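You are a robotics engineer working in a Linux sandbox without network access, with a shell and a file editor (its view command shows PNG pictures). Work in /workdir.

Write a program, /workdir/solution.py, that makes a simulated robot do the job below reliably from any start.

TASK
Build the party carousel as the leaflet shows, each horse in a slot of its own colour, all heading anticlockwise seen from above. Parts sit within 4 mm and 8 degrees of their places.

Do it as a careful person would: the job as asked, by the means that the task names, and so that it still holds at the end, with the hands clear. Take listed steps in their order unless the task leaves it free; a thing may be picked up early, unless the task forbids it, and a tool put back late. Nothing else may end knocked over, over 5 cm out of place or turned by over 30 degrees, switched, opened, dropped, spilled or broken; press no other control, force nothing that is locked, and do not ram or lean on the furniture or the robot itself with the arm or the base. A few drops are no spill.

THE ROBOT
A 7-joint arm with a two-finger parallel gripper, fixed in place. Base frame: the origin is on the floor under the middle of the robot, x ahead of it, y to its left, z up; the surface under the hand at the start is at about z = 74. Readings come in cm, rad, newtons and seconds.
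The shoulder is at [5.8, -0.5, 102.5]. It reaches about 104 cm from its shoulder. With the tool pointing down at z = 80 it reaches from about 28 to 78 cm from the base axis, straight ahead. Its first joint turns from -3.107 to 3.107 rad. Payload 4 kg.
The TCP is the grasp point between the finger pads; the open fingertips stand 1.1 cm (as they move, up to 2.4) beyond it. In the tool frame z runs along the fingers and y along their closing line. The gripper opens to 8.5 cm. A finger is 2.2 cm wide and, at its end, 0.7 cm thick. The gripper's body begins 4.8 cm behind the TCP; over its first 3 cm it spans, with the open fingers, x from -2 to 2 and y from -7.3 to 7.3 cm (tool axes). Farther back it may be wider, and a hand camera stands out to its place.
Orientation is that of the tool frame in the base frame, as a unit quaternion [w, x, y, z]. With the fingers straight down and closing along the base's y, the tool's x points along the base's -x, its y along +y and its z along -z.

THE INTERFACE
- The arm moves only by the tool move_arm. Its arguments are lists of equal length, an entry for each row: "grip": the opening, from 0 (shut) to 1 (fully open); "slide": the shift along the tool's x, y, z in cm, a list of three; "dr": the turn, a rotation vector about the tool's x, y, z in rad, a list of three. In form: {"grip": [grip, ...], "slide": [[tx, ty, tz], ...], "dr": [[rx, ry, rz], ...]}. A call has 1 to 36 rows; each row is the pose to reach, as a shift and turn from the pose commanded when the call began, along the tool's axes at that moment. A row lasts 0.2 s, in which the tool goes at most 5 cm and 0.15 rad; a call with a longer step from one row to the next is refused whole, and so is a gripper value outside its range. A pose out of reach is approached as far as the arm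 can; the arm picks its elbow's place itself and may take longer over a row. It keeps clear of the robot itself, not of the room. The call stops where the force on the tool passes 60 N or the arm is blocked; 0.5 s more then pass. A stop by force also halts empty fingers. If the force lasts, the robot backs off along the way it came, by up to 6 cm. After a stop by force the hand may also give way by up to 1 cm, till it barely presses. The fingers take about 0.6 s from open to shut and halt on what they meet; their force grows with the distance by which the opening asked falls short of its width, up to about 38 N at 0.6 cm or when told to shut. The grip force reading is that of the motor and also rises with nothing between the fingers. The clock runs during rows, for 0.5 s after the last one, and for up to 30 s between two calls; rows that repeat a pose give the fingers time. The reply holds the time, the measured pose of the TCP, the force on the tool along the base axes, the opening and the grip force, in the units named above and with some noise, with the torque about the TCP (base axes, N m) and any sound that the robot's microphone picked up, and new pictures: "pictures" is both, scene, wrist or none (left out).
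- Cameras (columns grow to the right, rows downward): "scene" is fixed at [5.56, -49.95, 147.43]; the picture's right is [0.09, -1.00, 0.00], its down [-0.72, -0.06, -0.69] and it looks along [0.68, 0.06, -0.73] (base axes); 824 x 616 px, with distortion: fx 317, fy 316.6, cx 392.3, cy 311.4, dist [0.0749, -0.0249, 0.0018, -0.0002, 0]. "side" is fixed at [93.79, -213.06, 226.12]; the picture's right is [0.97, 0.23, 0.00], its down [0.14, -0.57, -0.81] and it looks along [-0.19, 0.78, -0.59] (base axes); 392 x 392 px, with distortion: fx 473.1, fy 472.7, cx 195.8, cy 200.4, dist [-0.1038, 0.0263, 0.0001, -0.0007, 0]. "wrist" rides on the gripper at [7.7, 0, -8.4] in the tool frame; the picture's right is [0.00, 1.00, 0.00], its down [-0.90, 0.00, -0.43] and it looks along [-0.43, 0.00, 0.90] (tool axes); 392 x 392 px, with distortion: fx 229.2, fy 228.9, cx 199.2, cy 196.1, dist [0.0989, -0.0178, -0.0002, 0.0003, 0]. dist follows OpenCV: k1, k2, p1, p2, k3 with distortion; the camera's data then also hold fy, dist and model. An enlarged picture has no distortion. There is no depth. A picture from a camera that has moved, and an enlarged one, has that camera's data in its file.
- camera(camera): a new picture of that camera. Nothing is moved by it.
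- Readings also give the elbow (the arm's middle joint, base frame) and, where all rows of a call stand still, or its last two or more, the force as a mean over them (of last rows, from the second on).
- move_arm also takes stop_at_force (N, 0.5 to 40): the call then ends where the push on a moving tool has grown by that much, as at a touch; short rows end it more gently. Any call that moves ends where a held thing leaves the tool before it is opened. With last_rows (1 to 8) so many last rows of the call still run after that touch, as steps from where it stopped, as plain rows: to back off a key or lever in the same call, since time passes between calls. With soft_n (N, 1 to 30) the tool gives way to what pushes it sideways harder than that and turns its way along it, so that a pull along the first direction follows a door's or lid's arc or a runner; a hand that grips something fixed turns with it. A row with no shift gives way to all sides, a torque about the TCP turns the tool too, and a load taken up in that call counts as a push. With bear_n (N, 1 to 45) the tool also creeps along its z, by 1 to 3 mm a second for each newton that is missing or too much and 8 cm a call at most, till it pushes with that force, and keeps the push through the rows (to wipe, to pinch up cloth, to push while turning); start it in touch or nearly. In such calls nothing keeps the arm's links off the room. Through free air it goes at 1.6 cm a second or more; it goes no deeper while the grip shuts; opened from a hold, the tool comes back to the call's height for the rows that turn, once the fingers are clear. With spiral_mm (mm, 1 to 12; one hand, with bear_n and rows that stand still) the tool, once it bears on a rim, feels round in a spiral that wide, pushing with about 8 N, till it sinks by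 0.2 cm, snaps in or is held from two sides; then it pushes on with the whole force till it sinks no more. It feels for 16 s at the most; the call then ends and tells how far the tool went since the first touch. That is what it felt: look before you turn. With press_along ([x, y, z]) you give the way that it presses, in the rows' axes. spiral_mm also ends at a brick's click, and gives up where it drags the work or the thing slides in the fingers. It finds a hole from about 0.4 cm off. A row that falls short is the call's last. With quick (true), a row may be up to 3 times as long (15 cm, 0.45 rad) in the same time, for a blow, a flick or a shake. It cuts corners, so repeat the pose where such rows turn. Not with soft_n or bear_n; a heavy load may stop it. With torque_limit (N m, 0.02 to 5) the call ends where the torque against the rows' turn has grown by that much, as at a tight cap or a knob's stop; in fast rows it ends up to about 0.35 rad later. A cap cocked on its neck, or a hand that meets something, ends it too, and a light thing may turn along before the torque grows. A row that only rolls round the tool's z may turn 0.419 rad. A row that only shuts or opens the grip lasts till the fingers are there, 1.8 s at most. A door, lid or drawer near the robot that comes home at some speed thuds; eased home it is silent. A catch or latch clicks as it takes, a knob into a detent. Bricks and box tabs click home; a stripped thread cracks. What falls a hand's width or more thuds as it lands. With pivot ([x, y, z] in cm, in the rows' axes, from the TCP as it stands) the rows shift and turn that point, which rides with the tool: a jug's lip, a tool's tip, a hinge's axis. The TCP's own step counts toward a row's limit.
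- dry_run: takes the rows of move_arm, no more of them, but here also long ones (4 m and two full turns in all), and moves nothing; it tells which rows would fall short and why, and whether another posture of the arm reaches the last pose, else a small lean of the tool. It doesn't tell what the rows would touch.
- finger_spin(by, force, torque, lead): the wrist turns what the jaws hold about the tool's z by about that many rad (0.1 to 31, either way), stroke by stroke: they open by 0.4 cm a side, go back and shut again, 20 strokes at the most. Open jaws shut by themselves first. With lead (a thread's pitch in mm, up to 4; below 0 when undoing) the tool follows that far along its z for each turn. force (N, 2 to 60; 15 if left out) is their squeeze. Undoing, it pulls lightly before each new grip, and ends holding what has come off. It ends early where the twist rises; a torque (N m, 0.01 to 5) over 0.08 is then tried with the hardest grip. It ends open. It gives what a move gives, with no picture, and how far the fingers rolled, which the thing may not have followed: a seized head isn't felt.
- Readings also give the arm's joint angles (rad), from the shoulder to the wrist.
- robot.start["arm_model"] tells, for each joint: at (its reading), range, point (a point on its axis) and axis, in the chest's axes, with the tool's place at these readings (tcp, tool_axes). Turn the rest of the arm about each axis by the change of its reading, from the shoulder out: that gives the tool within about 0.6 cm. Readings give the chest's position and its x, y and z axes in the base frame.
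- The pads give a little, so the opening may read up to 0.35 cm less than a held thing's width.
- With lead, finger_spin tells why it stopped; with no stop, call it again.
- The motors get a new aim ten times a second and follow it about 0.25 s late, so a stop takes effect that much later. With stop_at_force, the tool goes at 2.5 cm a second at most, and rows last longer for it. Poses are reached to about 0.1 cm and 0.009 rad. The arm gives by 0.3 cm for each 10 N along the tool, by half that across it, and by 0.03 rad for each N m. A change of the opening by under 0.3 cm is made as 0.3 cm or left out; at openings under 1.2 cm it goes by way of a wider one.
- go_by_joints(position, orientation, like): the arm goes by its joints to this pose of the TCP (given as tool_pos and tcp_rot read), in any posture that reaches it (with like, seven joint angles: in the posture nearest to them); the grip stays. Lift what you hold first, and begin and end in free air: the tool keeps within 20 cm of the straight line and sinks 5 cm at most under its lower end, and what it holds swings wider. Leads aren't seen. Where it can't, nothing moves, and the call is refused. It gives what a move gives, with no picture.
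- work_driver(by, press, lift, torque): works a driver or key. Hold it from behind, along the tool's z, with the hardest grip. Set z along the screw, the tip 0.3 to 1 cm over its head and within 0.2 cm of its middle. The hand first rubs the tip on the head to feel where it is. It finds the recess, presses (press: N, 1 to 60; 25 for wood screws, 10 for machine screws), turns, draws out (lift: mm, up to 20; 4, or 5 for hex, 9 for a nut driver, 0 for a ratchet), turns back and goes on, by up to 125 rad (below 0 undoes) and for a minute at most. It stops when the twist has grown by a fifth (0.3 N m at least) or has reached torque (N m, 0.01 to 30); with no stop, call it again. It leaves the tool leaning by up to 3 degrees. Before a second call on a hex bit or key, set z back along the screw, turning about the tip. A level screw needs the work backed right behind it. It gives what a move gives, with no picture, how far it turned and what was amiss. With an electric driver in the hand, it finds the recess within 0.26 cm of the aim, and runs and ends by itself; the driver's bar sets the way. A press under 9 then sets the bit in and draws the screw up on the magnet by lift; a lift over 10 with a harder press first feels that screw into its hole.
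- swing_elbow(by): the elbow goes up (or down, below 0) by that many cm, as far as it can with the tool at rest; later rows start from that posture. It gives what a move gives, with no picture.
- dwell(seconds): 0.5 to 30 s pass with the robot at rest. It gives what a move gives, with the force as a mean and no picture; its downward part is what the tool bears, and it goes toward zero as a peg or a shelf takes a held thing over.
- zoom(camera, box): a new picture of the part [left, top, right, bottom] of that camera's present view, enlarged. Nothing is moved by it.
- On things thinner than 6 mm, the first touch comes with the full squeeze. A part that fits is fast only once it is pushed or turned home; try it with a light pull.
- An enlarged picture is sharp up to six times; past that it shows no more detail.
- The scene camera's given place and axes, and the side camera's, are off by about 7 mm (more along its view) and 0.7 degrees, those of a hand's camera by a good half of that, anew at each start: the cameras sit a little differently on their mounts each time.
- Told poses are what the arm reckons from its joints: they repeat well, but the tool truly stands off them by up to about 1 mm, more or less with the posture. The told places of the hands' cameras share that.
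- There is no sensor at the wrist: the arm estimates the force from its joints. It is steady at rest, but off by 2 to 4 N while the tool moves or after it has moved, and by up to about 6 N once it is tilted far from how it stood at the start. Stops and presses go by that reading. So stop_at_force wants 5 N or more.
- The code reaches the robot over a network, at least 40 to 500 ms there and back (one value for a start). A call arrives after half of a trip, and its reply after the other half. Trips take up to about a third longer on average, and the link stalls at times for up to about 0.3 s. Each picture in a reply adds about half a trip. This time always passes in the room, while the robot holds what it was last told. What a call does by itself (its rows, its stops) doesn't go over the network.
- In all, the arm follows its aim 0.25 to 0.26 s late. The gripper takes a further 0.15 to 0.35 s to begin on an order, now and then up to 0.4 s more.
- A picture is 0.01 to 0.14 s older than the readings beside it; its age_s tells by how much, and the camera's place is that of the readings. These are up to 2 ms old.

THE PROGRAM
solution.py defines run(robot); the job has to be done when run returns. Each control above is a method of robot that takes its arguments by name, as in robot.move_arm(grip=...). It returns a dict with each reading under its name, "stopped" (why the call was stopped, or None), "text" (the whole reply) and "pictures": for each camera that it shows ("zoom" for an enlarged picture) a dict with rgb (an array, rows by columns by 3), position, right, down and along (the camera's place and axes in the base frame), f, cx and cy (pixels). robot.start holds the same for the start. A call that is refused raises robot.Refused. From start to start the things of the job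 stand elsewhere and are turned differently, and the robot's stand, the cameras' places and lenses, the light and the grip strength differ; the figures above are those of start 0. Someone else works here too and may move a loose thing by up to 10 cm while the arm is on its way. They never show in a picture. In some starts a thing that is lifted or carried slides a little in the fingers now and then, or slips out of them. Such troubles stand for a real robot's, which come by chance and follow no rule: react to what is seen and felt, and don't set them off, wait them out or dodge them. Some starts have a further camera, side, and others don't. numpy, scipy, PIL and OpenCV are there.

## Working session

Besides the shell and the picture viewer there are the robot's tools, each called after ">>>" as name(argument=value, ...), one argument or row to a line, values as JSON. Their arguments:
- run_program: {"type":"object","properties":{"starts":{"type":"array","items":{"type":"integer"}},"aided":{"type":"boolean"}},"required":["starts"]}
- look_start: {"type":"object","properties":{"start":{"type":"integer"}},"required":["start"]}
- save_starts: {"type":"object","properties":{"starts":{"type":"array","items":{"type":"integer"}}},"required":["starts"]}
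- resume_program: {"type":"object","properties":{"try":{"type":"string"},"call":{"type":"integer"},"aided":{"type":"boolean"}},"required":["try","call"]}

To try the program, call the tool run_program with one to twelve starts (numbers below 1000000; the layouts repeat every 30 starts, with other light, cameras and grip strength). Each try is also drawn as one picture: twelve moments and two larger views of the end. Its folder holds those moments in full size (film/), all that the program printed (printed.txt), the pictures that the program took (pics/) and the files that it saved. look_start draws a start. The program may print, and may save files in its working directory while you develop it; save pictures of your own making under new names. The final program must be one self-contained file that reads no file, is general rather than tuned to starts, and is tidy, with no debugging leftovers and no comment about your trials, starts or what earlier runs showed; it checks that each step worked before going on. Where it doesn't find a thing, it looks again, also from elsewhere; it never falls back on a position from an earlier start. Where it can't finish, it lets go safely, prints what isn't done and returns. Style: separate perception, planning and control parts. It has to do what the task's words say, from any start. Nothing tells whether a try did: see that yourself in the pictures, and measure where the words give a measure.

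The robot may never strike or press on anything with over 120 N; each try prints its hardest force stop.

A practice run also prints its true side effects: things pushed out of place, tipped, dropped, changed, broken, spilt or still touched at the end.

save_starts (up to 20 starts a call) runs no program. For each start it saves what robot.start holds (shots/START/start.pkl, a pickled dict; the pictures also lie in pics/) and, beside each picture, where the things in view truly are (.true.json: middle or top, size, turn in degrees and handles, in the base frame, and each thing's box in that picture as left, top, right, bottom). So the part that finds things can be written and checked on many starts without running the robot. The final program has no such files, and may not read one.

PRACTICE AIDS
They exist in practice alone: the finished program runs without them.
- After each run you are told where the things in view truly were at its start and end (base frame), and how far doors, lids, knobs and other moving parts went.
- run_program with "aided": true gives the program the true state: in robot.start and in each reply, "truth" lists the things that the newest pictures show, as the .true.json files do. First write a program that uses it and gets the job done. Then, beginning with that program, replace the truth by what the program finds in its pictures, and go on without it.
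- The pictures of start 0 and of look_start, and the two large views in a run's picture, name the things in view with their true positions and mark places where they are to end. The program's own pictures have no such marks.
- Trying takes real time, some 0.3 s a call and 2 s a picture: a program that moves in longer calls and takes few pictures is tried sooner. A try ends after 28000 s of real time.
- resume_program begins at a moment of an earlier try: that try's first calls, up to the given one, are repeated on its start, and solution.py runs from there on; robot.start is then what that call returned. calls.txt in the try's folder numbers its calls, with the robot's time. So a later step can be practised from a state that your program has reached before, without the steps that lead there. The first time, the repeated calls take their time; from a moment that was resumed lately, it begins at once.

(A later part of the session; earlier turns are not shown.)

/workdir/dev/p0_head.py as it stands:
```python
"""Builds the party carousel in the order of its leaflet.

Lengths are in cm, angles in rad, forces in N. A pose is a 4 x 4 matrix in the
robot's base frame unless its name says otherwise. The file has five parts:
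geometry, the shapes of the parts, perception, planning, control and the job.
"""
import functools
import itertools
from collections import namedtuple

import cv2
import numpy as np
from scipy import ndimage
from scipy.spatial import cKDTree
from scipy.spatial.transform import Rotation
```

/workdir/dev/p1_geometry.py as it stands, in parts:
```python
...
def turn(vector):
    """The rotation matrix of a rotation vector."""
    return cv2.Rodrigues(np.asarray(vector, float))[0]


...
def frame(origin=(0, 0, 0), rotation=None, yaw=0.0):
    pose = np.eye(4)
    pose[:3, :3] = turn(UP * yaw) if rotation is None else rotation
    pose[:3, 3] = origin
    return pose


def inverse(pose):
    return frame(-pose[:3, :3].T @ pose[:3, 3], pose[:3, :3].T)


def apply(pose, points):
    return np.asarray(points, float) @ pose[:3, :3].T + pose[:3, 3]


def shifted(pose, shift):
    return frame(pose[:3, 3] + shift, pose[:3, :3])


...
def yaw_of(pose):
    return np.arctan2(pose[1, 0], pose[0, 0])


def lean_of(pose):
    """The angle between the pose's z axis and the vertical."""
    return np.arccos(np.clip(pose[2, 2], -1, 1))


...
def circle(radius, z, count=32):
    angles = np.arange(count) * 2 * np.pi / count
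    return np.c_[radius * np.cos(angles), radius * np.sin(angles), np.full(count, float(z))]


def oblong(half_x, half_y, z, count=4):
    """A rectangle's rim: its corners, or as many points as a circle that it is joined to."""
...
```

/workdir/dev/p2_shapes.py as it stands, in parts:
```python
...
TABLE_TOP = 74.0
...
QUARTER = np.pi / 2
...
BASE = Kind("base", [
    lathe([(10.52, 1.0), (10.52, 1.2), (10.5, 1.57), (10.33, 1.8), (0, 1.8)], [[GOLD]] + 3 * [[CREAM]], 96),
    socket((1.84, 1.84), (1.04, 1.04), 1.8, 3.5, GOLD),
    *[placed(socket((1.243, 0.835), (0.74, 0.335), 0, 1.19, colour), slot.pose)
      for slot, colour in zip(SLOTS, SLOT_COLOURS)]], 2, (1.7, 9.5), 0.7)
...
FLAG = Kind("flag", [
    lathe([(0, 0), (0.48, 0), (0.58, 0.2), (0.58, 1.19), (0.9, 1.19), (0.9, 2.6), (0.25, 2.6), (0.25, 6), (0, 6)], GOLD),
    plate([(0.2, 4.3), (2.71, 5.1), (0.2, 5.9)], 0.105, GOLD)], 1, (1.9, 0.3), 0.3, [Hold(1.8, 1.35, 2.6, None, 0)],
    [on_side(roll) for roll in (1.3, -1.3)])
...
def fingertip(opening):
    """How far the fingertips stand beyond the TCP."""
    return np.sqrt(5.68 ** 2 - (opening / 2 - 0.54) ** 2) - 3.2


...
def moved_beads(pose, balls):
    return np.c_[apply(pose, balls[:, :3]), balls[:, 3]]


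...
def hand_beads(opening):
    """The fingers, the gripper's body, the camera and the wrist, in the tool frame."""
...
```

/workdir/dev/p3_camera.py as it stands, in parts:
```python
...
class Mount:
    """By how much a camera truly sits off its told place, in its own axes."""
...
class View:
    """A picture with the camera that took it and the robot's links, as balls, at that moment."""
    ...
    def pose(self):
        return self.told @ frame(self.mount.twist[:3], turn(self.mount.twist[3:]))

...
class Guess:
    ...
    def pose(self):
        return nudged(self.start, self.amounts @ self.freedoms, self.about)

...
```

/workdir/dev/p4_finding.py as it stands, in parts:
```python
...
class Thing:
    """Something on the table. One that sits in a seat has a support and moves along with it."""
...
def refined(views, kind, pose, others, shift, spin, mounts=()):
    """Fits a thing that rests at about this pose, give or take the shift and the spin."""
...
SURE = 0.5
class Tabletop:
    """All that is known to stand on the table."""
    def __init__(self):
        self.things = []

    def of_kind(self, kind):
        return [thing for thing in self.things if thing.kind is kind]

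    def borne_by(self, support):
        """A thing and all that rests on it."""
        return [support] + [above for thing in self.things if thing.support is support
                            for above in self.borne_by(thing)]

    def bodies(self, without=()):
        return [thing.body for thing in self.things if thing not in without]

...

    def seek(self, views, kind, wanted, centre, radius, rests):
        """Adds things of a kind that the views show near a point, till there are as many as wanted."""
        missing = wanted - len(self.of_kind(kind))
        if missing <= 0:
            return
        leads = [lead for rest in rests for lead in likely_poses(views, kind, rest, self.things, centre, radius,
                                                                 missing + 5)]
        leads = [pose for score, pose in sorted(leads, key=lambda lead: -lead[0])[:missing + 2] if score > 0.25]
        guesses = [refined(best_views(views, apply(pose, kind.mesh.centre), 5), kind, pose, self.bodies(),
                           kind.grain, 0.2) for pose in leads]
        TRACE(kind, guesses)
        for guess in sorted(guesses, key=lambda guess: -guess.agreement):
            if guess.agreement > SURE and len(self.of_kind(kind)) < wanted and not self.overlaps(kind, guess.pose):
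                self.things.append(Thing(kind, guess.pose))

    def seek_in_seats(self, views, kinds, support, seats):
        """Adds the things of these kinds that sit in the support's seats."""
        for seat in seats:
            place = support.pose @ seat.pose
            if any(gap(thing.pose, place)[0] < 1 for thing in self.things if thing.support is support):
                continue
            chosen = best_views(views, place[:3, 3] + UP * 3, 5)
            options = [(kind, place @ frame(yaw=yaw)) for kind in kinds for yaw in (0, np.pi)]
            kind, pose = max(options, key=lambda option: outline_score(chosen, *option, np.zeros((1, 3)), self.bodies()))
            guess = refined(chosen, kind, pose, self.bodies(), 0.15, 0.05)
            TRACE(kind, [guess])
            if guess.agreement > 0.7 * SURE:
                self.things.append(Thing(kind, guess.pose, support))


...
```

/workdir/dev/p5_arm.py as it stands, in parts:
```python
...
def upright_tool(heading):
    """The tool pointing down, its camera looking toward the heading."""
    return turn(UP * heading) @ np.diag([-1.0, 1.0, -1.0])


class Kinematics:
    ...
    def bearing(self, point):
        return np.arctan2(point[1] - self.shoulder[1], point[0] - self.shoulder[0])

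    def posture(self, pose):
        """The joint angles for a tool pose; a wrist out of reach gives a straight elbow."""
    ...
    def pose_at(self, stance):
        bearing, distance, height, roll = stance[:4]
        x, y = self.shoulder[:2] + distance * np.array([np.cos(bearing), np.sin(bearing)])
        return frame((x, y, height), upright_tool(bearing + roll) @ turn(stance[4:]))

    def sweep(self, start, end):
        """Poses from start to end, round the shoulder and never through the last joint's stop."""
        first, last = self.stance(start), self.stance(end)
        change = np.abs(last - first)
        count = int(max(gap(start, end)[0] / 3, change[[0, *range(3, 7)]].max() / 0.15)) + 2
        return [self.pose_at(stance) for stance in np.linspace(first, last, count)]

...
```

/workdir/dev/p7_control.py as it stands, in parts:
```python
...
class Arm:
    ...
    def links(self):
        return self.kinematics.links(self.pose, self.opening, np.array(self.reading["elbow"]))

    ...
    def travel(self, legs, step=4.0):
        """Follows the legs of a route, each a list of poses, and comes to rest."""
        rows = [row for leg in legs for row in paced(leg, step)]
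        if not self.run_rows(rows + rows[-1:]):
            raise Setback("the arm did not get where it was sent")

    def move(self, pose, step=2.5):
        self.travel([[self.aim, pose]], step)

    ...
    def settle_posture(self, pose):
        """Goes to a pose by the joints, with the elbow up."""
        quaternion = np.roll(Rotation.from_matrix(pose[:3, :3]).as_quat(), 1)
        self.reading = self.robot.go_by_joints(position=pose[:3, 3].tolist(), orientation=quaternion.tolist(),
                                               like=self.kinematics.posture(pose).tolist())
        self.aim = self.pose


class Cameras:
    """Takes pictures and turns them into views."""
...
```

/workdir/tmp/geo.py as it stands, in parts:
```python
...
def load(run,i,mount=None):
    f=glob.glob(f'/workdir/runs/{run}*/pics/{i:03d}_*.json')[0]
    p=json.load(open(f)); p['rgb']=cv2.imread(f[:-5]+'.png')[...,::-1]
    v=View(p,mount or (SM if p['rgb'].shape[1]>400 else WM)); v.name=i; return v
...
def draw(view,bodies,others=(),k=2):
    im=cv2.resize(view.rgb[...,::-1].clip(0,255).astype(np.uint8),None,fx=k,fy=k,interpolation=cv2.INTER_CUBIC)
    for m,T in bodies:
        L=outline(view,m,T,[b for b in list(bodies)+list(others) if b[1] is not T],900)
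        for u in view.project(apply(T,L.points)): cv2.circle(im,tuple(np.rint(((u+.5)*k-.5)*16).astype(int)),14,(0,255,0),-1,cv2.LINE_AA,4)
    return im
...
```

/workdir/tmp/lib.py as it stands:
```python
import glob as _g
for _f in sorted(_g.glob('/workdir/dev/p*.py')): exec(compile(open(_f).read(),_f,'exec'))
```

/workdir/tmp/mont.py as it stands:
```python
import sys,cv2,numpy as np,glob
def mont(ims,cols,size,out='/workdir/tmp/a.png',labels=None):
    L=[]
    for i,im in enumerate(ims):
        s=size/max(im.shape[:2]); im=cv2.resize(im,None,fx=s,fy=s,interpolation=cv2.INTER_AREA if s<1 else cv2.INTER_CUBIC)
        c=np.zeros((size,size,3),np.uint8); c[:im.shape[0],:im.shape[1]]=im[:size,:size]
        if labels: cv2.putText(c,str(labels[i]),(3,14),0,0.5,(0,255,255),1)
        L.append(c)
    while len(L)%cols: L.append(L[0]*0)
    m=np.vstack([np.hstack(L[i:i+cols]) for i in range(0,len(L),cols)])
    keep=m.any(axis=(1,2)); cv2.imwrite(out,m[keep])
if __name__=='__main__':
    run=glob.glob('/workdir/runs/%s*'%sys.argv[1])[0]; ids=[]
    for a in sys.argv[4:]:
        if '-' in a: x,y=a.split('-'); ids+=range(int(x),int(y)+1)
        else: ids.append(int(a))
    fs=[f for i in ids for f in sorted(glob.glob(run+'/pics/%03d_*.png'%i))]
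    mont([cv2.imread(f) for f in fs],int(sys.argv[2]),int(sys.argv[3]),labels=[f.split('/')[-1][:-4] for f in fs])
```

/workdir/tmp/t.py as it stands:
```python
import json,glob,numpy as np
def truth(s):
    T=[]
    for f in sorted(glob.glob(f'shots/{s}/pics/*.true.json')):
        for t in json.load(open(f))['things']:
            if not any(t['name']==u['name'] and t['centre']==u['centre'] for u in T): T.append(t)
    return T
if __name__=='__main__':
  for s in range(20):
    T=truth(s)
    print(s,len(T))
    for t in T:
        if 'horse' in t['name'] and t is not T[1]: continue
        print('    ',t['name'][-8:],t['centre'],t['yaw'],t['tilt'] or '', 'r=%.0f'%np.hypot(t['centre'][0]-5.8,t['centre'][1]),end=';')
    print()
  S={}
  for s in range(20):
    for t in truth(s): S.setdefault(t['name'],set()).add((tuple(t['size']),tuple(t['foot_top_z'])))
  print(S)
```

```bash
cd /workdir; sed -i 's/\[Hold(1.8, 1.35, 2.6, None, 0)\]/[Hold(1.8, 1.42, 2.6, None, 0)]/' dev/p2_shapes.py
cat > dev/p6_planner.py <<'E'


# =============================================================================
# Planning: grasps, places and routes clear of all that is known
# =============================================================================

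SPREAD = 1.8      # by how much the fingers open beyond a part's width
BACK_OFF = 7.0    # how far behind a grasp, along the fingers, the hand stops to look
ROOMY = 2.5       # a clearance that needs no improving

# tool: the tool's pose in the part's frame.
Grasp = namedtuple("Grasp", "tool width cost")


def backed_off(pose, distance=BACK_OFF):
    return pose @ frame((0, 0, -distance))


def tilt_of(tool):
    return np.pi - lean_of(tool)


@functools.cache
def pad_settings(width, low, high, tilt):
    """Tool poses at a tilt that bring the pads onto a stretch of the z axis, with the length gripped."""
    rotation = upright_tool(0) @ turn([0, tilt, 0])
    axis = np.outer(np.linspace(low, high, 25), UP)
    settings = []
    for side in np.linspace(-2.4, 2.4, 25):
        tip = np.array([side, 0, low + 1.1 * abs(np.sin(tilt))])
        x, _, z = ((axis - tip) @ rotation).T
        inside = np.clip(np.minimum(1.1 - np.abs(x), np.minimum(-z, 3.6 + z)), 0, 0.8)
        settings.append((np.sqrt(inside / 0.8).mean() * (high - low), backed_off(frame(tip, rotation), fingertip(width))))
    return sorted([setting for setting in settings if setting[0] > 0.3], key=lambda setting: -setting[0])


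def grasps(kind, pose, upright_after):
    """The ways to take a part as it rests, with the fingers closing level, the best first."""
    options = []
    for hold in kind.holds:
        closings = hold.closings
        if closings is None:
            steepest = np.arctan2(pose[2, 1], pose[2, 0]) if lean_of(pose) > 0.2 else None
            closings = np.arange(24) * np.pi / 12 if steepest is None else [steepest - QUARTER, steepest + QUARTER]
        for closing, tilt in itertools.product(closings, np.arange(-12, 13) * np.pi / 24):
            for length, tool in pad_settings(hold.width, hold.low, hold.high, tilt):
                tool = frame(yaw=closing - QUARTER) @ tool
                world = pose @ tool
                if abs(world[2, 1]) > 0.25 or tilt_of(world) > 1.1:
                    break
                if apply(world, oblong(1.1, hold.width / 2 + 0.7, fingertip(hold.width)))[:, 2].min() > TABLE_TOP + 0.12:
                    tilts = tilt_of(world) + (abs(tilt) if upright_after else tilt_of(world))
                    options.append(Grasp(tool, hold.width, hold.cost + tilts + 0.5 / length))
                    break
    return sorted(options, key=lambda grasp: grasp.cost)


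def seatings(support, seat):
    """The poses that a part may take in a seat, each with how much less it is liked."""
    if seat.turns:
        return [(support.pose @ seat.pose @ frame(yaw=k * 2 * np.pi / seat.turns), 0.0) for k in range(seat.turns)]
    return [(support.pose @ seat.pose @ frame(yaw=k * np.pi / 12), 0.0) for k in range(24)]


def levelled(pose):
    return frame(pose[:3, 3], yaw=yaw_of(pose))


class Obstacles:
    """The surfaces of some things, for asking how far balls stay from them."""

    def __init__(self, points):
        self.tree = cKDTree(np.concatenate([*points, [[0, 0, -1e3]]]), balanced_tree=False, compact_nodes=False)

    def clearance(self, balls):
        least = ROOMY
        for group, bound in ((balls[balls[:, 3] <= 1], 1), (balls[balls[:, 3] > 1], 5.5)):
            distances = self.tree.query(group[:, :3], distance_upper_bound=bound + ROOMY)[0]
            least = (distances - group[:, 3]).min(initial=least)
        return least


class Planner:
    """Chooses grasps and routes among the things that are known, leaving out the one being handled."""

    def __init__(self, kinematics, tabletop, handled=None):
        self.kinematics = kinematics
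        self.things = [thing for thing in tabletop.things if thing is not handled]
        self.obstacles = Obstacles([thing.skin for thing in self.things])
        self.neighbours = functools.cache(
            lambda support: Obstacles([thing.skin for thing in self.things if thing is not support]))
        self.ground = np.array(tabletop.ground)
        self.fence = ConvexHull(np.concatenate([self.ground, circle(20, 0, 8)[:, :2] + kinematics.shoulder[:2]])).equations

    def headroom(self, balls):
        """How far balls stay above the table, and within the space over the ground known to be free of walls."""
        inside = 16 - (balls[:, :2] @ self.fence[:, :2].T + self.fence[:, 2]).max(1)
        return (np.minimum(balls[:, 2] - TABLE_TOP, inside) - balls[:, 3]).min()

    def within_reach(self, pose):
        """The pose, drawn as far toward the middle of the arm's range as it has to be."""
        stance = self.kinematics.stance(pose)
        for _ in range(40):
            elbow = self.kinematics.posture(self.kinematics.pose_at(stance))[3]
            if JOINT_BOUNDS[3, 0] + 0.1 < elbow < JOINT_BOUNDS[3, 1] - 0.02:
                break
            stance[1] += 0.5 if elbow > 1.5 else -0.5
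        return self.kinematics.pose_at(stance)

    def hand_cost(self, tool, width, support, lift, allowance=np.inf):
        """What speaks against having the hand here, coming and going both along its fingers and upward."""
        poses = [tool, backed_off(tool, 3), backed_off(tool), *[shifted(tool, UP * lift * k / 3) for k in (1, 2, 3)]]
        slack = min(self.kinematics.slack(pose) for pose in (poses[0], poses[2], poses[5]))
        cost = 3 * max(0.3 - slack, 0)
        if slack < 0 or cost >= allowance:
            return np.inf
        balls = np.concatenate([self.kinematics.links(pose, width + SPREAD) for pose in poses]
                               + [moved_beads(tool, hand_beads(width))])
        if self.headroom(balls) < 0.08 or self.obstacles.clearance(balls) < 0.12:
            return np.inf
        return cost + 0.3 / (self.neighbours(support).clearance(balls) + 0.1) - 0.3 / (ROOMY + 0.1)

    def roll_cost(self, start, end):
        return 0.04 * abs(self.kinematics.stance(start)[3] - self.kinematics.stance(end)[3])

    def choose_place(self, grasp, start, places, support, lift, allowance=np.inf):
        """Of some poses for a held part: the best one and its cost, or None."""
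        best = None
        for cost, k in sorted((dislike + self.roll_cost(start, place @ grasp.tool), k)
                              for k, (place, dislike) in enumerate(places)):
            if cost >= allowance:
                break
            cost += self.hand_cost(places[k][0] @ grasp.tool, grasp.width, support, lift, allowance - cost)
            if cost < allowance:
                best, allowance = (places[k][0], cost), cost - 0.05
        return best

    def choose_grasp(self, thing, start, places, support, lift):
        """The best grasp that serves to take a thing and to bring it to one of some poses, or None."""
        best, allowance = None, np.inf
        for grasp in grasps(thing.kind, thing.pose, lean_of(places[0][0]) < 0.2):
            if grasp.cost >= allowance:
                break
            tool = thing.pose @ grasp.tool
            cost = grasp.cost + self.roll_cost(start, tool)
            cost += self.hand_cost(tool, grasp.width, thing.support, 4, allowance - cost)
            cost += own_cost(thing.kind, grasp) if cost < allowance else 0
            place = self.choose_place(grasp, tool, places, support, lift, allowance - cost) if cost < allowance else None
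            if place:
                best, allowance = grasp, cost + place[1] - 0.03
        return best

    def route(self, start, end, opening, load=np.zeros((0, 4))):
        """Legs from one tool pose to another: up, across and down, as low as is safe. None if there is no way."""

        def room(poses):
            balls = np.concatenate([part for pose in poses
                                    for part in (self.kinematics.links(pose, opening), moved_beads(pose, load))])
            return min(self.obstacles.clearance(balls), self.headroom(balls))

        def passable(poses):
            angles = np.array([self.kinematics.posture(pose) for pose in poses])
            return (min(map(self.kinematics.slack, poses[1:])) > min(self.kinematics.slack(start), 0) - 0.1
                    and np.abs(np.diff(angles[:, [4, 6]], axis=0)).max() < 0.9)

        rising, sinking = room([start]), room([end])
        direct = self.kinematics.sweep(start, end)
        if room(direct) > min(ROOMY, rising, sinking) - 0.1 - 0.1 * (len(direct) < 4) and passable(direct):
            if len(direct) < 4 or min(rising, sinking) > ROOMY - 0.1:
                return [direct]
        for height in np.arange(max(start[2, 3], end[2, 3]), TABLE_TOP + 55, 3):
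            first, last = (self.within_reach(shifted(pose, UP * (height - pose[2, 3]))) for pose in (start, end))
            legs = [self.kinematics.sweep(*ends) for ends in ((start, first), (first, last), (last, end))]
            if (all(map(passable, legs)) and room(legs[1]) > ROOMY - 0.1
                    and room(legs[0]) > min(0.5 * rising, 1) - 0.1 and room(legs[2]) > min(0.5 * sinking, 1) - 0.1):
                return [leg for leg in legs if max(gap(leg[0], leg[-1])) > 0.005]
        return None


def own_cost(kind, grasp):
    """What speaks against a grasp because the hand comes near the rest of the part."""
    skin = apply(inverse(grasp.tool), kind.skin)
    jutting = skin[(np.abs(skin[:, 1]) > grasp.width / 2 + 0.06) | (skin[:, 2] < -2.5)]
    balls = np.concatenate([moved_beads(frame((0, 0, -back)), hand_beads(grasp.width + SPREAD)) for back in (0, 1.5, 3)]
                           + [hand_beads(grasp.width)])
    clearance = Obstacles([jutting]).clearance(balls)
    return np.inf if clearance < 0.1 else 0.1 / (clearance + 0.2) * (kind is FLAG)
E
sed -i 's/^from scipy.spatial import cKDTree/from scipy.spatial import ConvexHull, cKDTree/; /^from scipy import ndimage/d' dev/p0_head.py
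python3 - <<'E'
s=open('/workdir/dev/p4_finding.py').read()
s=s.replace('''        self.things = []

    def of_kind''','''        self.things = []
        self.ground = []

    def add(self, thing):
        """Notes a thing, and that the table reaches as far as it stands."""
        self.things.append(thing)
        skin = thing.skin[:, :2]
        self.ground.extend(skin[(skin @ circle(1, 0, 8)[:, :2].T).argmax(0)])

    def of_kind''')
s=s.replace("self.things.append(Thing(kind, guess.pose))","self.add(Thing(kind, guess.pose))").replace("self.things.append(Thing(kind, guess.pose, support))","self.add(Thing(kind, guess.pose, support))")
s=s.replace("def seek(self, views, kind, wanted, centre, radius, rests):","def seek(self, views, kind, wanted, centre, radius, rests, sure=SURE):").replace("if guess.agreement > SURE and len","if guess.agreement > sure and len")
open('/workdir/dev/p4_finding.py','w').write(s)
E
cat > solution.py <<'E'
import sys,pickle; sys.path.insert(0,'/workdir/tmp')
from lib import *
np.set_printoptions(precision=2,suppress=True)
def run(robot):
    a=Arm(robot); K=a.kinematics; C=Cameras(robot,a); W=Tabletop(); log=[]
    def pic(tag,cam='wrist'):
        p=robot.camera(camera=cam)['pictures'][cam]; log.append((tag,cam,p,a.links()))
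    log.append(('start','scene',robot.start['pictures']['scene'],a.links()))
    log.append(('start','wrist',robot.start['pictures']['wrist'],a.links()))
    W.seek(list(C.first.values()),BASE,1,np.array([6,0,74.]),90,BASE.rests,.2)
    b=W.things[0].pose[:3,3]; P=Planner(K,W)
    def st(p,z,roll,tilt=0): return P.within_reach(frame([p[0],p[1],z],upright_tool(K.bearing(p)+roll)@turn([0,tilt,0])))
    def go(T): a.travel([K.sweep(a.aim,T)])
    a.move(shifted(a.aim,UP*max(110-a.aim[2,3],.1)))
    a.settle_posture(st(b,110,.6)); print(a.reading['t'],a.reading['joint angles'])
    for roll in (.6,2.2,3.8,5.4): go(st(b,110,roll)); pic('high')
    pic('high','scene')
    for roll,tilt in ((4.7,.35),(3.1,0),(1.2,-.35)):
        R=upright_tool(K.bearing(b)+roll)@turn([0,tilt,0]); go(backed_off(frame(b+UP*2,R),12)); pic('low')
    T={t['name']:np.array(t['centre']) for t in robot.start['truth']}
    a.move(shifted(a.aim,UP*20))
    for n,rolls in (('carousel deck',(.6,5.4)),('green horse',(5.4,.6))):
        for r in rolls: go(st(T[n],110,r)); pic(n)
    pickle.dump(log,open('log.pkl','wb'))
E
```

```text
(no output)
```

>>> run_program(
  starts=[8,14,16,17,18,27],
  aided=true,
)

```text
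start 8: the program ran to its end; ended at 79 s after 28 calls; force stops 0; side effects: none; picture: runs/010_start8/film.png
truly, at the start (base frame, cm): carousel base middle [51.7, -3.9, 75.8], turned -177.0 degrees; pink horse middle [48.4, 23.8, 79.6], turned -90.0 degrees; blue horse middle [42.0, 32.8, 79.6], turned -90.0 degrees; green horse middle [42.0, 14.8, 79.6], turned -90.0 degrees; pink horse middle [48.4, 14.8, 79.6], turned -90.0 degrees; blue horse middle [48.4, 32.8, 79.6], turned -90.0 degrees; green horse middle [42.0, 23.8, 79.6], turned -90.0 degrees; striped column middle [71.1, -1.4, 81.0], turned 112.0 degrees; carousel deck middle [50.1, -33.3, 74.9], turned -166.0 degrees; favour jar middle [67.1, 38.0, 76.1], turned 89.0 degrees; favour jar middle [61.4, 31.1, 76.1], turned -130.0 degrees; favour jar middle [74.6, 36.7, 76.1], turned -106.0 degrees; favour jar middle [63.7, 43.7, 76.1], turned 109.0 degrees; upper post middle [76.1, -22.2, 77.4], turned -159.0 degrees; striped canopy middle [66.7, 16.4, 76.2], turned -86.0 degrees; carousel flag middle [82.7, -10.1, 77.0], turned -6.0 degrees
truly, at the end (base frame, cm): carousel base middle [51.7, -3.9, 75.8], turned -177.0 degrees; pink horse middle [48.4, 23.8, 79.6], turned -90.0 degrees; blue horse middle [42.0, 32.8, 79.6], turned -90.0 degrees; green horse middle [42.0, 14.8, 79.6], turned -90.0 degrees; pink horse middle [48.4, 14.8, 79.6], turned -90.0 degrees; blue horse middle [48.4, 32.8, 79.6], turned -90.0 degrees; green horse middle [42.0, 23.8, 79.6], turned -90.0 degrees; striped column middle [71.1, -1.4, 81.0], turned 112.0 degrees; carousel deck middle [50.1, -33.3, 74.9], turned -166.0 degrees; favour jar middle [67.1, 38.0, 76.1], turned 89.0 degrees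; favour jar middle [61.4, 31.1, 76.1], turned -130.0 degrees; favour jar middle [74.6, 36.7, 76.1], turned -106.0 degrees; favour jar middle [63.7, 43.7, 76.1], turned 109.0 degrees; upper post middle [76.1, -22.2, 77.4], turned -159.0 degrees; striped canopy middle [66.7, 16.4, 76.2], turned -86.0 degrees; carousel flag middle [82.7, -10.1, 77.0], turned -6.0 degrees
base [(0.41, 458, [51.8, -3.9]), (0.05, 423, [49.8, -32.5]), (0.02, 210, [92.0, 39.2])]
18.2 [-0.066, 0.354, 0.033, 1.25, -0.01, 1.541, -2.531]

start 14: the program ran to its end; ended at 71 s after 28 calls; force stops 0; side effects: none; picture: runs/010_start14/film.png
truly, at the start (base frame, cm): carousel base middle [54.3, 10.7, 75.8], turned 142.0 degrees; pink horse middle [34.9, 30.3, 79.6], turned -41.0 degrees; blue horse middle [23.9, 31.3, 79.6], turned -41.0 degrees; green horse middle [37.6, 19.6, 79.6], turned -41.0 degrees; pink horse middle [41.8, 24.5, 79.6], turned -41.0 degrees; blue horse middle [28.1, 36.2, 79.6], turned -41.0 degrees; green horse middle [30.8, 25.5, 79.6], turned -41.0 degrees; striped column middle [77.5, 28.1, 81.0], turned -80.0 degrees; carousel deck middle [74.1, -12.1, 74.9], turned -177.0 degrees; favour jar middle [41.2, 46.5, 76.1], turned -73.0 degrees; favour jar middle [25.6, 51.7, 76.1], turned -10.0 degrees; favour jar middle [64.5, 29.4, 76.1], turned -180.0 degrees; favour jar middle [32.2, 60.4, 76.1], turned -37.0 degrees; upper post middle [98.9, 2.2, 77.4], turned -166.0 degrees; striped canopy middle [50.0, 35.5, 76.2], turned -42.0 degrees; carousel flag middle [71.8, 20.7, 77.0], turned 18.0 degrees
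truly, at the end (base frame, cm): carousel base middle [54.3, 10.7, 75.8], turned 142.0 degrees; pink horse middle [34.9, 30.3, 79.6], turned -41.0 degrees; blue horse middle [23.9, 31.3, 79.6], turned -41.0 degrees; green horse middle [37.6, 19.6, 79.6], turned -41.0 degrees; pink horse middle [41.8, 24.5, 79.6], turned -41.0 degrees; blue horse middle [28.1, 36.2, 79.6], turned -41.0 degrees; green horse middle [30.8, 25.5, 79.6], turned -41.0 degrees; striped column middle [77.5, 28.1, 81.0], turned -80.0 degrees; carousel deck middle [74.1, -12.1, 74.9], turned -177.0 degrees; favour jar middle [41.2, 46.5, 76.1], turned -73.0 degrees; favour jar middle [25.6, 51.7, 76.1], turned -10.0 degrees; favour jar middle [64.5, 29.4, 76.1], turned -180.0 degrees; favour jar middle [32.2, 60.4, 76.1], turned -37.0 degrees; upper post middle [98.9, 2.2, 77.4], turned -166.0 degrees; striped canopy middle [50.0, 35.5, 76.2], turned -42.0 degrees; carousel flag middle [71.8, 20.7, 77.0], turned 18.0 degrees
base [(0.39, 374, [54.9, 10.4]), (0.06, 201, [74.0, -11.6])]
18.2 [0.241, 0.456, 0.058, 1.094, -0.024, 1.593, -2.517]

start 16: the program ran to its end; ended at 77 s after 28 calls; force stops 0; side effects: none; picture: runs/010_start16/film.png
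truly, at the start (base frame, cm): carousel base middle [52.3, 17.0, 75.8], turned -45.0 degrees; pink horse middle [30.5, 34.0, 79.6], turned -45.0 degrees; blue horse middle [19.6, 35.8, 79.6], turned -45.0 degrees; green horse middle [32.4, 23.1, 79.6], turned -45.0 degrees; pink horse middle [36.9, 27.7, 79.6], turned -45.0 degrees; blue horse middle [24.1, 40.3, 79.6], turned -45.0 degrees; green horse middle [26.0, 29.5, 79.6], turned -45.0 degrees; striped column middle [83.4, 17.3, 81.0], turned 53.0 degrees; carousel deck middle [66.9, -6.3, 74.9], turned -155.0 degrees; favour jar middle [66.6, 30.9, 76.1], turned 7.0 degrees; favour jar middle [35.2, 44.9, 76.1], turned -53.0 degrees; favour jar middle [30.7, 49.3, 76.1], turned 67.0 degrees; favour jar middle [15.7, 51.4, 76.1], turned 4.0 degrees; upper post middle [84.7, 26.2, 77.4], turned 29.0 degrees; striped canopy middle [44.2, 37.8, 76.2], turned -45.0 degrees; carousel flag middle [67.1, 18.5, 74.7], turned -169.0 degrees
truly, at the end (base frame, cm): carousel base middle [52.3, 17.0, 75.8], turned -45.0 degrees; pink horse middle [30.5, 34.0, 79.6], turned -45.0 degrees; blue horse middle [19.6, 35.8, 79.6], turned -45.0 degrees; green horse middle [32.4, 23.1, 79.6], turned -45.0 degrees; pink horse middle [36.9, 27.7, 79.6], turned -45.0 degrees; blue horse middle [24.1, 40.3, 79.6], turned -45.0 degrees; green horse middle [26.0, 29.5, 79.6], turned -45.0 degrees; striped column middle [83.4, 17.3, 81.0], turned 53.0 degrees; carousel deck middle [66.9, -6.3, 74.9], turned -155.0 degrees; favour jar middle [66.6, 30.9, 76.1], turned 7.0 degrees; favour jar middle [35.2, 44.9, 76.1], turned -53.0 degrees; favour jar middle [30.7, 49.3, 76.1], turned 67.0 degrees; favour jar middle [15.7,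 51.4, 76.1], turned 4.0 degrees; upper post middle [84.7, 26.2, 77.4], turned 29.0 degrees; striped canopy middle [44.2, 37.8, 76.2], turned -45.0 degrees; carousel flag middle [67.1, 18.5, 74.7], turned -169.0 degrees
base [(0.33, 434, [52.6, 17.0]), (0.02, 424, [64.6, -5.2])]
18.1 [0.375, 0.443, 0.044, 1.114, -0.016, 1.583, -2.525]

start 17: the program ran to its end; ended at 76 s after 28 calls; force stops 0; side effects: none; picture: runs/010_start17/film.png
truly, at the start (base frame, cm): carousel base middle [43.1, -14.5, 75.8], turned -89.0 degrees; pink horse middle [40.6, 12.1, 79.6], turned -84.0 degrees; blue horse middle [33.4, 20.4, 79.6], turned -84.0 degrees; green horse middle [35.1, 2.5, 79.6], turned -84.0 degrees; pink horse middle [41.5, 3.1, 79.6], turned -84.0 degrees; blue horse middle [39.8, 21.1, 79.6], turned -84.0 degrees; green horse middle [34.3, 11.5, 79.6], turned -84.0 degrees; striped column middle [55.4, -16.9, 75.8], turned -5.0 degrees; carousel deck middle [39.1, -45.1, 74.9], turned -38.0 degrees; favour jar middle [51.4, 25.8, 76.1], turned -41.0 degrees; favour jar middle [66.5, 23.0, 76.1], turned 123.0 degrees; favour jar middle [58.1, 20.9, 76.1], turned 108.0 degrees; favour jar middle [59.1, 31.6, 76.1], turned -106.0 degrees; upper post middle [69.6, -24.5, 77.4], turned 98.0 degrees; striped canopy middle [53.0, 5.5, 76.2], turned -90.0 degrees; carousel flag middle [47.7, -0.6, 74.6], turned 23.0 degrees
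truly, at the end (base frame, cm): carousel base middle [43.1, -14.5, 75.8], turned -89.0 degrees; pink horse middle [40.6, 12.1, 79.6], turned -84.0 degrees; blue horse middle [33.4, 20.4, 79.6], turned -84.0 degrees; green horse middle [35.1, 2.5, 79.6], turned -84.0 degrees; pink horse middle [41.5, 3.1, 79.6], turned -84.0 degrees; blue horse middle [39.8, 21.1, 79.6], turned -84.0 degrees; green horse middle [34.3, 11.5, 79.6], turned -84.0 degrees; striped column middle [55.4, -16.9, 75.8], turned -5.0 degrees; carousel deck middle [39.1, -45.1, 74.9], turned -38.0 degrees; favour jar middle [51.4, 25.8, 76.1], turned -41.0 degrees; favour jar middle [66.5, 23.0, 76.1], turned 123.0 degrees; favour jar middle [58.1, 20.9, 76.1], turned 108.0 degrees; favour jar middle [59.1, 31.6, 76.1], turned -106.0 degrees; upper post middle [69.6, -24.5, 77.4], turned 98.0 degrees; striped canopy middle [53.0, 5.5, 76.2], turned -90.0 degrees; carousel flag middle [47.7, -0.6, 74.6], turned 23.0 degrees
base [(0.48, 450, [43.0, -14.5])]
18.9 [-0.34, 0.202, 0.047, 1.456, -0.012, 1.487, -2.527]

start 18: the program crashed; ended at 0 s after 0 calls; force stops 0; side effects: none; picture: runs/010_start18/film.png
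truly, at the start (base frame, cm): carousel base middle [45.1, 19.5, 75.8], turned -130.0 degrees; pink horse middle [21.9, 40.5, 79.6], turned -44.0 degrees; blue horse middle [11.0, 42.2, 79.6], turned -44.0 degrees; green horse middle [23.8, 29.6, 79.6], turned -44.0 degrees; pink horse middle [28.3, 34.2, 79.6], turned -44.0 degrees; blue horse middle [15.4, 46.8, 79.6], turned -44.0 degrees; green horse middle [17.4, 35.9, 79.6], turned -44.0 degrees; striped column middle [56.9, 31.1, 81.0], turned 103.0 degrees; carousel deck middle [62.7, -2.9, 74.9], turned -84.0 degrees; favour jar middle [2.6, 49.5, 76.1], turned 51.0 degrees; favour jar middle [18.4, 67.5, 76.1], turned -15.0 degrees; favour jar middle [18.4, 55.4, 76.1], turned 97.0 degrees; favour jar middle [26.4, 62.5, 76.1], turned 134.0 degrees; upper post middle [73.6, 19.5, 77.4], turned -39.0 degrees; striped canopy middle [34.0, 47.5, 76.2], turned 163.0 degrees; carousel flag middle [68.9, 23.2, 74.7], turned -36.0 degrees
truly, at the end (base frame, cm): carousel base middle [45.1, 19.5, 75.8], turned -130.0 degrees; pink horse middle [21.9, 40.5, 79.6], turned -44.0 degrees; blue horse middle [11.0, 42.2, 79.6], turned -44.0 degrees; green horse middle [23.8, 29.6, 79.6], turned -44.0 degrees; pink horse middle [28.3, 34.2, 79.6], turned -44.0 degrees; blue horse middle [15.4, 46.8, 79.6], turned -44.0 degrees; green horse middle [17.4, 35.9, 79.6], turned -44.0 degrees; striped column middle [56.9, 31.1, 81.0], turned 103.0 degrees; carousel deck middle [62.7, -2.9, 74.9], turned -84.0 degrees; favour jar middle [2.6, 49.5, 76.1], turned 51.0 degrees; favour jar middle [18.4, 67.5, 76.1], turned -15.0 degrees; favour jar middle [18.4, 55.4, 76.1], turned 97.0 degrees; favour jar middle [26.4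, 62.5, 76.1], turned 134.0 degrees; upper post middle [73.6, 19.5, 77.4], turned -39.0 degrees; striped canopy middle [34.0, 47.5, 76.2], turned 163.0 degrees; carousel flag middle [68.9, 23.2, 74.7], turned -36.0 degrees
base [(0.18, 476, [44.9, 19.3]), (0.05, 417, [63.5, -3.8]), (0.02, 263, [64.2, 55.1])]
Traceback (most recent call last):
  File "solution.py", line 11, in run
    b=W.things[0].pose[:3,3]; P=Planner(K,W)
      ~~~~~~~~^^^
IndexError: list index out of range

start 27: the program ran to its end; ended at 75 s after 28 calls; force stops 0; side effects: none; picture: runs/010_start27/film.png
truly, at the start (base frame, cm): carousel base middle [55.1, 20.0, 75.8], turned -43.0 degrees; pink horse middle [33.8, 36.9, 79.6], turned -48.0 degrees; blue horse middle [23.0, 39.3, 79.6], turned -48.0 degrees; green horse middle [35.2, 26.0, 79.6], turned -48.0 degrees; pink horse middle [39.9, 30.3, 79.6], turned -48.0 degrees; blue horse middle [27.8, 43.6, 79.6], turned -48.0 degrees; green horse middle [29.1, 32.6, 79.6], turned -48.0 degrees; striped column middle [70.9, 32.3, 81.0], turned 63.0 degrees; carousel deck middle [71.6, 1.8, 74.9], turned -47.0 degrees; favour jar middle [24.8, 59.2, 76.1], turned 25.0 degrees; favour jar middle [16.8, 54.2, 76.1], turned 16.0 degrees; favour jar middle [60.5, 46.7, 76.1], turned -113.0 degrees; favour jar middle [36.8, 56.9, 76.1], turned 24.0 degrees; upper post middle [87.3, 21.4, 77.4], turned -110.0 degrees; striped canopy middle [47.8, 41.4, 76.2], turned -45.0 degrees; carousel flag middle [89.7, -7.5, 77.0], turned 163.0 degrees
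truly, at the end (base frame, cm): carousel base middle [55.1, 20.0, 75.8], turned -43.0 degrees; pink horse middle [33.8, 36.9, 79.6], turned -48.0 degrees; blue horse middle [23.0, 39.3, 79.6], turned -48.0 degrees; green horse middle [35.2, 26.0, 79.6], turned -48.0 degrees; pink horse middle [39.9, 30.3, 79.6], turned -48.0 degrees; blue horse middle [27.8, 43.6, 79.6], turned -48.0 degrees; green horse middle [29.1, 32.6, 79.6], turned -48.0 degrees; striped column middle [70.9, 32.3, 81.0], turned 63.0 degrees; carousel deck middle [71.6, 1.8, 74.9], turned -47.0 degrees; favour jar middle [24.8, 59.2, 76.1], turned 25.0 degrees; favour jar middle [16.8, 54.2, 76.1], turned 16.0 degrees; favour jar middle [60.5, 46.7, 76.1], turned -113.0 degrees; favour jar middle [36.8, 56.9, 76.1], turned 24.0 degrees; upper post middle [87.3, 21.4, 77.4], turned -110.0 degrees; striped canopy middle [47.8, 41.4, 76.2], turned -45.0 degrees; carousel flag middle [89.7, -7.5, 77.0], turned 163.0 degrees
base [(0.07, 205, [72.2, 4.3]), (0.38, 348, [56.1, 21.7]), (0.0, 0, [77.0, 51.4])]
16.2 [0.422, 0.585, 0.037, 0.876, -0.023, 1.681, -2.529]
```

```bash
cd /workdir; cat > tmp/f2.py <<'E'
from geo import *
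from t import truth
import time,os,lib
os.chdir('/workdir')
np.set_printoptions(precision=3,suppress=True)
NAME={'carousel base':BASE,'carousel deck':DECK,'striped column':COLUMN,'favour jar':JAR,'upper post':POST,'striped canopy':CANOPY,'carousel flag':FLAG,'pink horse':HORSES[PINK],'blue horse':HORSES[BLUE],'green horse':HORSES[GREEN]}
def check(W,s):
    out=[]
    for t in truth(s):
        c=W.of_kind(NAME[t['name']]); d=[np.linalg.norm(x.middle-t['centre']) for x in c]
        out.append(t['name'].split()[-1][:3]+(':%.2f'%min(d) if d else ':MISSING'))
    print(' '.join(out))
def loadlog(d):
    log=pickle.load(open(d+'/log.pkl','rb')); M={"wrist": Mount([0.4, 0.4, 0.6, 0.008, 0.008, 0.008]),"scene": Mount([0.7, 0.7, 1.1, 0.013, 0.013, 0.013])}
    V={}
    for tag,cam,p,l in log: V.setdefault((tag,cam),[]).append(View(p,M[cam],l))
    return V,M
if __name__=='__main__':
  if len(sys.argv)>2 and sys.argv[1]=='q': lib.TRACE=lambda *a:0; sys.argv.pop(1)
  for d in sys.argv[1:]:
    s=int(d.split('start')[-1]); V,M=loadlog(d); t0=time.time(); W=Tabletop(); print('==',s)
    W.seek(V['start','scene'],BASE,1,np.array([6,0,74.]),90,BASE.rests,.2); b=W.things[0]
    hi=V['high','wrist']
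    g=refined(hi[:1],BASE,b.pose,[],2,.1); g=refined(hi,BASE,g.pose,[],.8,.05,[M['wrist']]); print(g.agreement,M['wrist'].twist)
    g=refined(hi+V['low','wrist'],BASE,g.pose,[],.3,.05,[M['wrist']]); print(g.agreement,M['wrist'].twist,g.pose[:3,3]); b.pose=g.pose
    c=b.pose[:3,3]
    for views in (hi,hi+[v for k in V if ' ' in k[0] for v in V[k]]):
      for kind,n in ((LEAFLET,1),(DECK,1),(RACK,1),(CANOPY,1),(HOLDER,1),(COLUMN,1),(JAR,4),(POST,1),(FLAG,1)):
        W.seek(views,kind,n,c,75,kind.rests[:1]); 
        if kind is RACK and W.of_kind(RACK): W.seek_in_seats(views,list(HORSES.values()),W.of_kind(RACK)[0],STALLS)
      for kind,n in ((COLUMN,1),(JAR,4),(POST,1),(FLAG,1)): W.seek(views,kind,n,c,75,kind.rests[1:])
      check(W,s); print([k.name for k in (LEAFLET,RACK,HOLDER) if not W.of_kind(k)],'time',time.time()-t0)
    mont([draw(v,W.bodies(),k=1.25) for v in hi+[v for k in V if ' ' in k[0] for v in V[k]]],4,490)
E
cd tmp; python3 f2.py runs/010_start17
```

```text
== 17
base [(0.71, 215, [42.6, -14.7]), (0.02, 204, [84.4, -8.1])]
0.4792654194254808 [ 0.05  -0.117  0.63   0.004 -0.004 -0.002]
0.5641667927731219 [ 0.247  0.032  0.466  0.007 -0.008 -0.004] [ 43.095 -14.517  74.002]
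leaflet [(0.13, 92, [42.4, -58.1]), (0.18, 106, [36.7, -62.6]), (0.1, 262, [44.5, -36.1])]
deck [(0.31, 94, [42.1, -14.3]), (0.76, 630, [39.0, -44.9])]
rack [(0.69, 305, [37.6, 11.8]), (0.47, 261, [38.3, 3.9]), (0.52, 85, [36.8, 19.8])]
pink horse [(0.32, 301, [41.6, 3.2])]
green horse [(0.41, 300, [35.3, 2.6])]
pink horse [(0.34, 260, [40.7, 12.1])]
green horse [(0.39, 242, [34.5, 11.5])]
green horse [(0.21, 84, [39.9, 21.1])]
green horse [(0.16, 91, [33.5, 20.5])]
canopy [(0.8, 943, [53.1, 5.6])]
holder [(0.8, 368, [57.4, -34.0]), (0.79, 368, [57.4, -33.9]), (0.4, 309, [57.4, -38.7])]
column []
jar [(0.03, 25, [82.4, -80.1]), (0.17, 36, [35.6, -80.6]), (0.08, 35, [64.8, -80.1]), (0.05, 35, [71.1, -80.1]), (0.05, 35, [73.8, -80.1])]
post [(0.81, 133, [69.5, -24.6])]
flag [(0.32, 19, [52.3, 28.0]), (0.42, 10, [68.0, 25.3]), (0.29, 31, [59.8, 22.0])]
column [(0.09, 95, [39.0, -79.4]), (0.09, 95, [39.5, -79.4]), (0.1, 95, [30.9, -79.0])]
jar [(0.04, 27, [84.6, -78.6]), (0.04, 28, [80.4, -78.5]), (0.13, 30, [70.0, -79.0]), (0.13, 30, [73.1, -79.1]), (0.06, 30, [62.8, -79.1]), (0.08, 32, [35.2, -78.6])]
flag [(0.37, 30, [52.7, 30.6]), (0.46, 28, [52.8, 30.7]), (0.47, 19, [69.0, 27.4])]
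bas:0.45 hor:MISSING hor:MISSING hor:0.17 hor:MISSING hor:MISSING hor:0.14 col:MISSING dec:0.23 jar:MISSING jar:MISSING jar:MISSING jar:MISSING pos:0.10 can:0.10 fla:MISSING
['leaflet'] time 16.75553321838379
leaflet [(0.21, 76, [84.7, -48.4]), (0.04, 89, [41.2, -90.5]), (0.0, 47, [50.1, -63.5])]
pink horse [(0.38, 500, [41.6, 3.2])]
pink horse [(0.35, 455, [40.7, 12.1])]
blue horse [(0.33, 278, [39.9, 21.1])]
blue horse [(0.25, 286, [33.5, 20.5])]
column [(0.09, 95, [100.4, -51.7])]
jar [(0.23, 60, [83.3, -80.7]), (0.14, 75, [77.0, -80.6]), (0.2, 81, [71.9, -80.6]), (0.24, 115, [69.5, -80.8]), (0.08, 81, [73.9, -80.6]), (0.17, 84, [65.3, -80.6])]
flag [(0.24, 72, [59.9, 32.9]), (0.26, 107, [51.9, 26.6]), (0.23, 52, [66.6, 23.4])]
column [(0.1, 218, [82.1, -80.4]), (0.05, 102, [81.3, -80.0]), (0.12, 193, [71.0, -80.0])]
jar [(0.17, 65, [81.3, -79.9]), (0.3, 100, [66.9, -80.3]), (0.17, 73, [61.9, -80.1]), (0.2, 67, [73.1, -80.1]), (0.17, 94, [65.5, -79.9]), (0.25, 107, [34.9, -79.5])]
flag [(0.33, 83, [61.6, 35.6]), (0.28, 72, [62.0, 35.2]), (0.35, 74, [62.7, 34.4])]
bas:0.45 hor:8.98 hor:MISSING hor:0.17 hor:0.08 hor:MISSING hor:0.14 col:MISSING dec:0.23 jar:MISSING jar:MISSING jar:MISSING jar:MISSING pos:0.10 can:0.10 fla:MISSING
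['leaflet'] time 37.55135488510132
```

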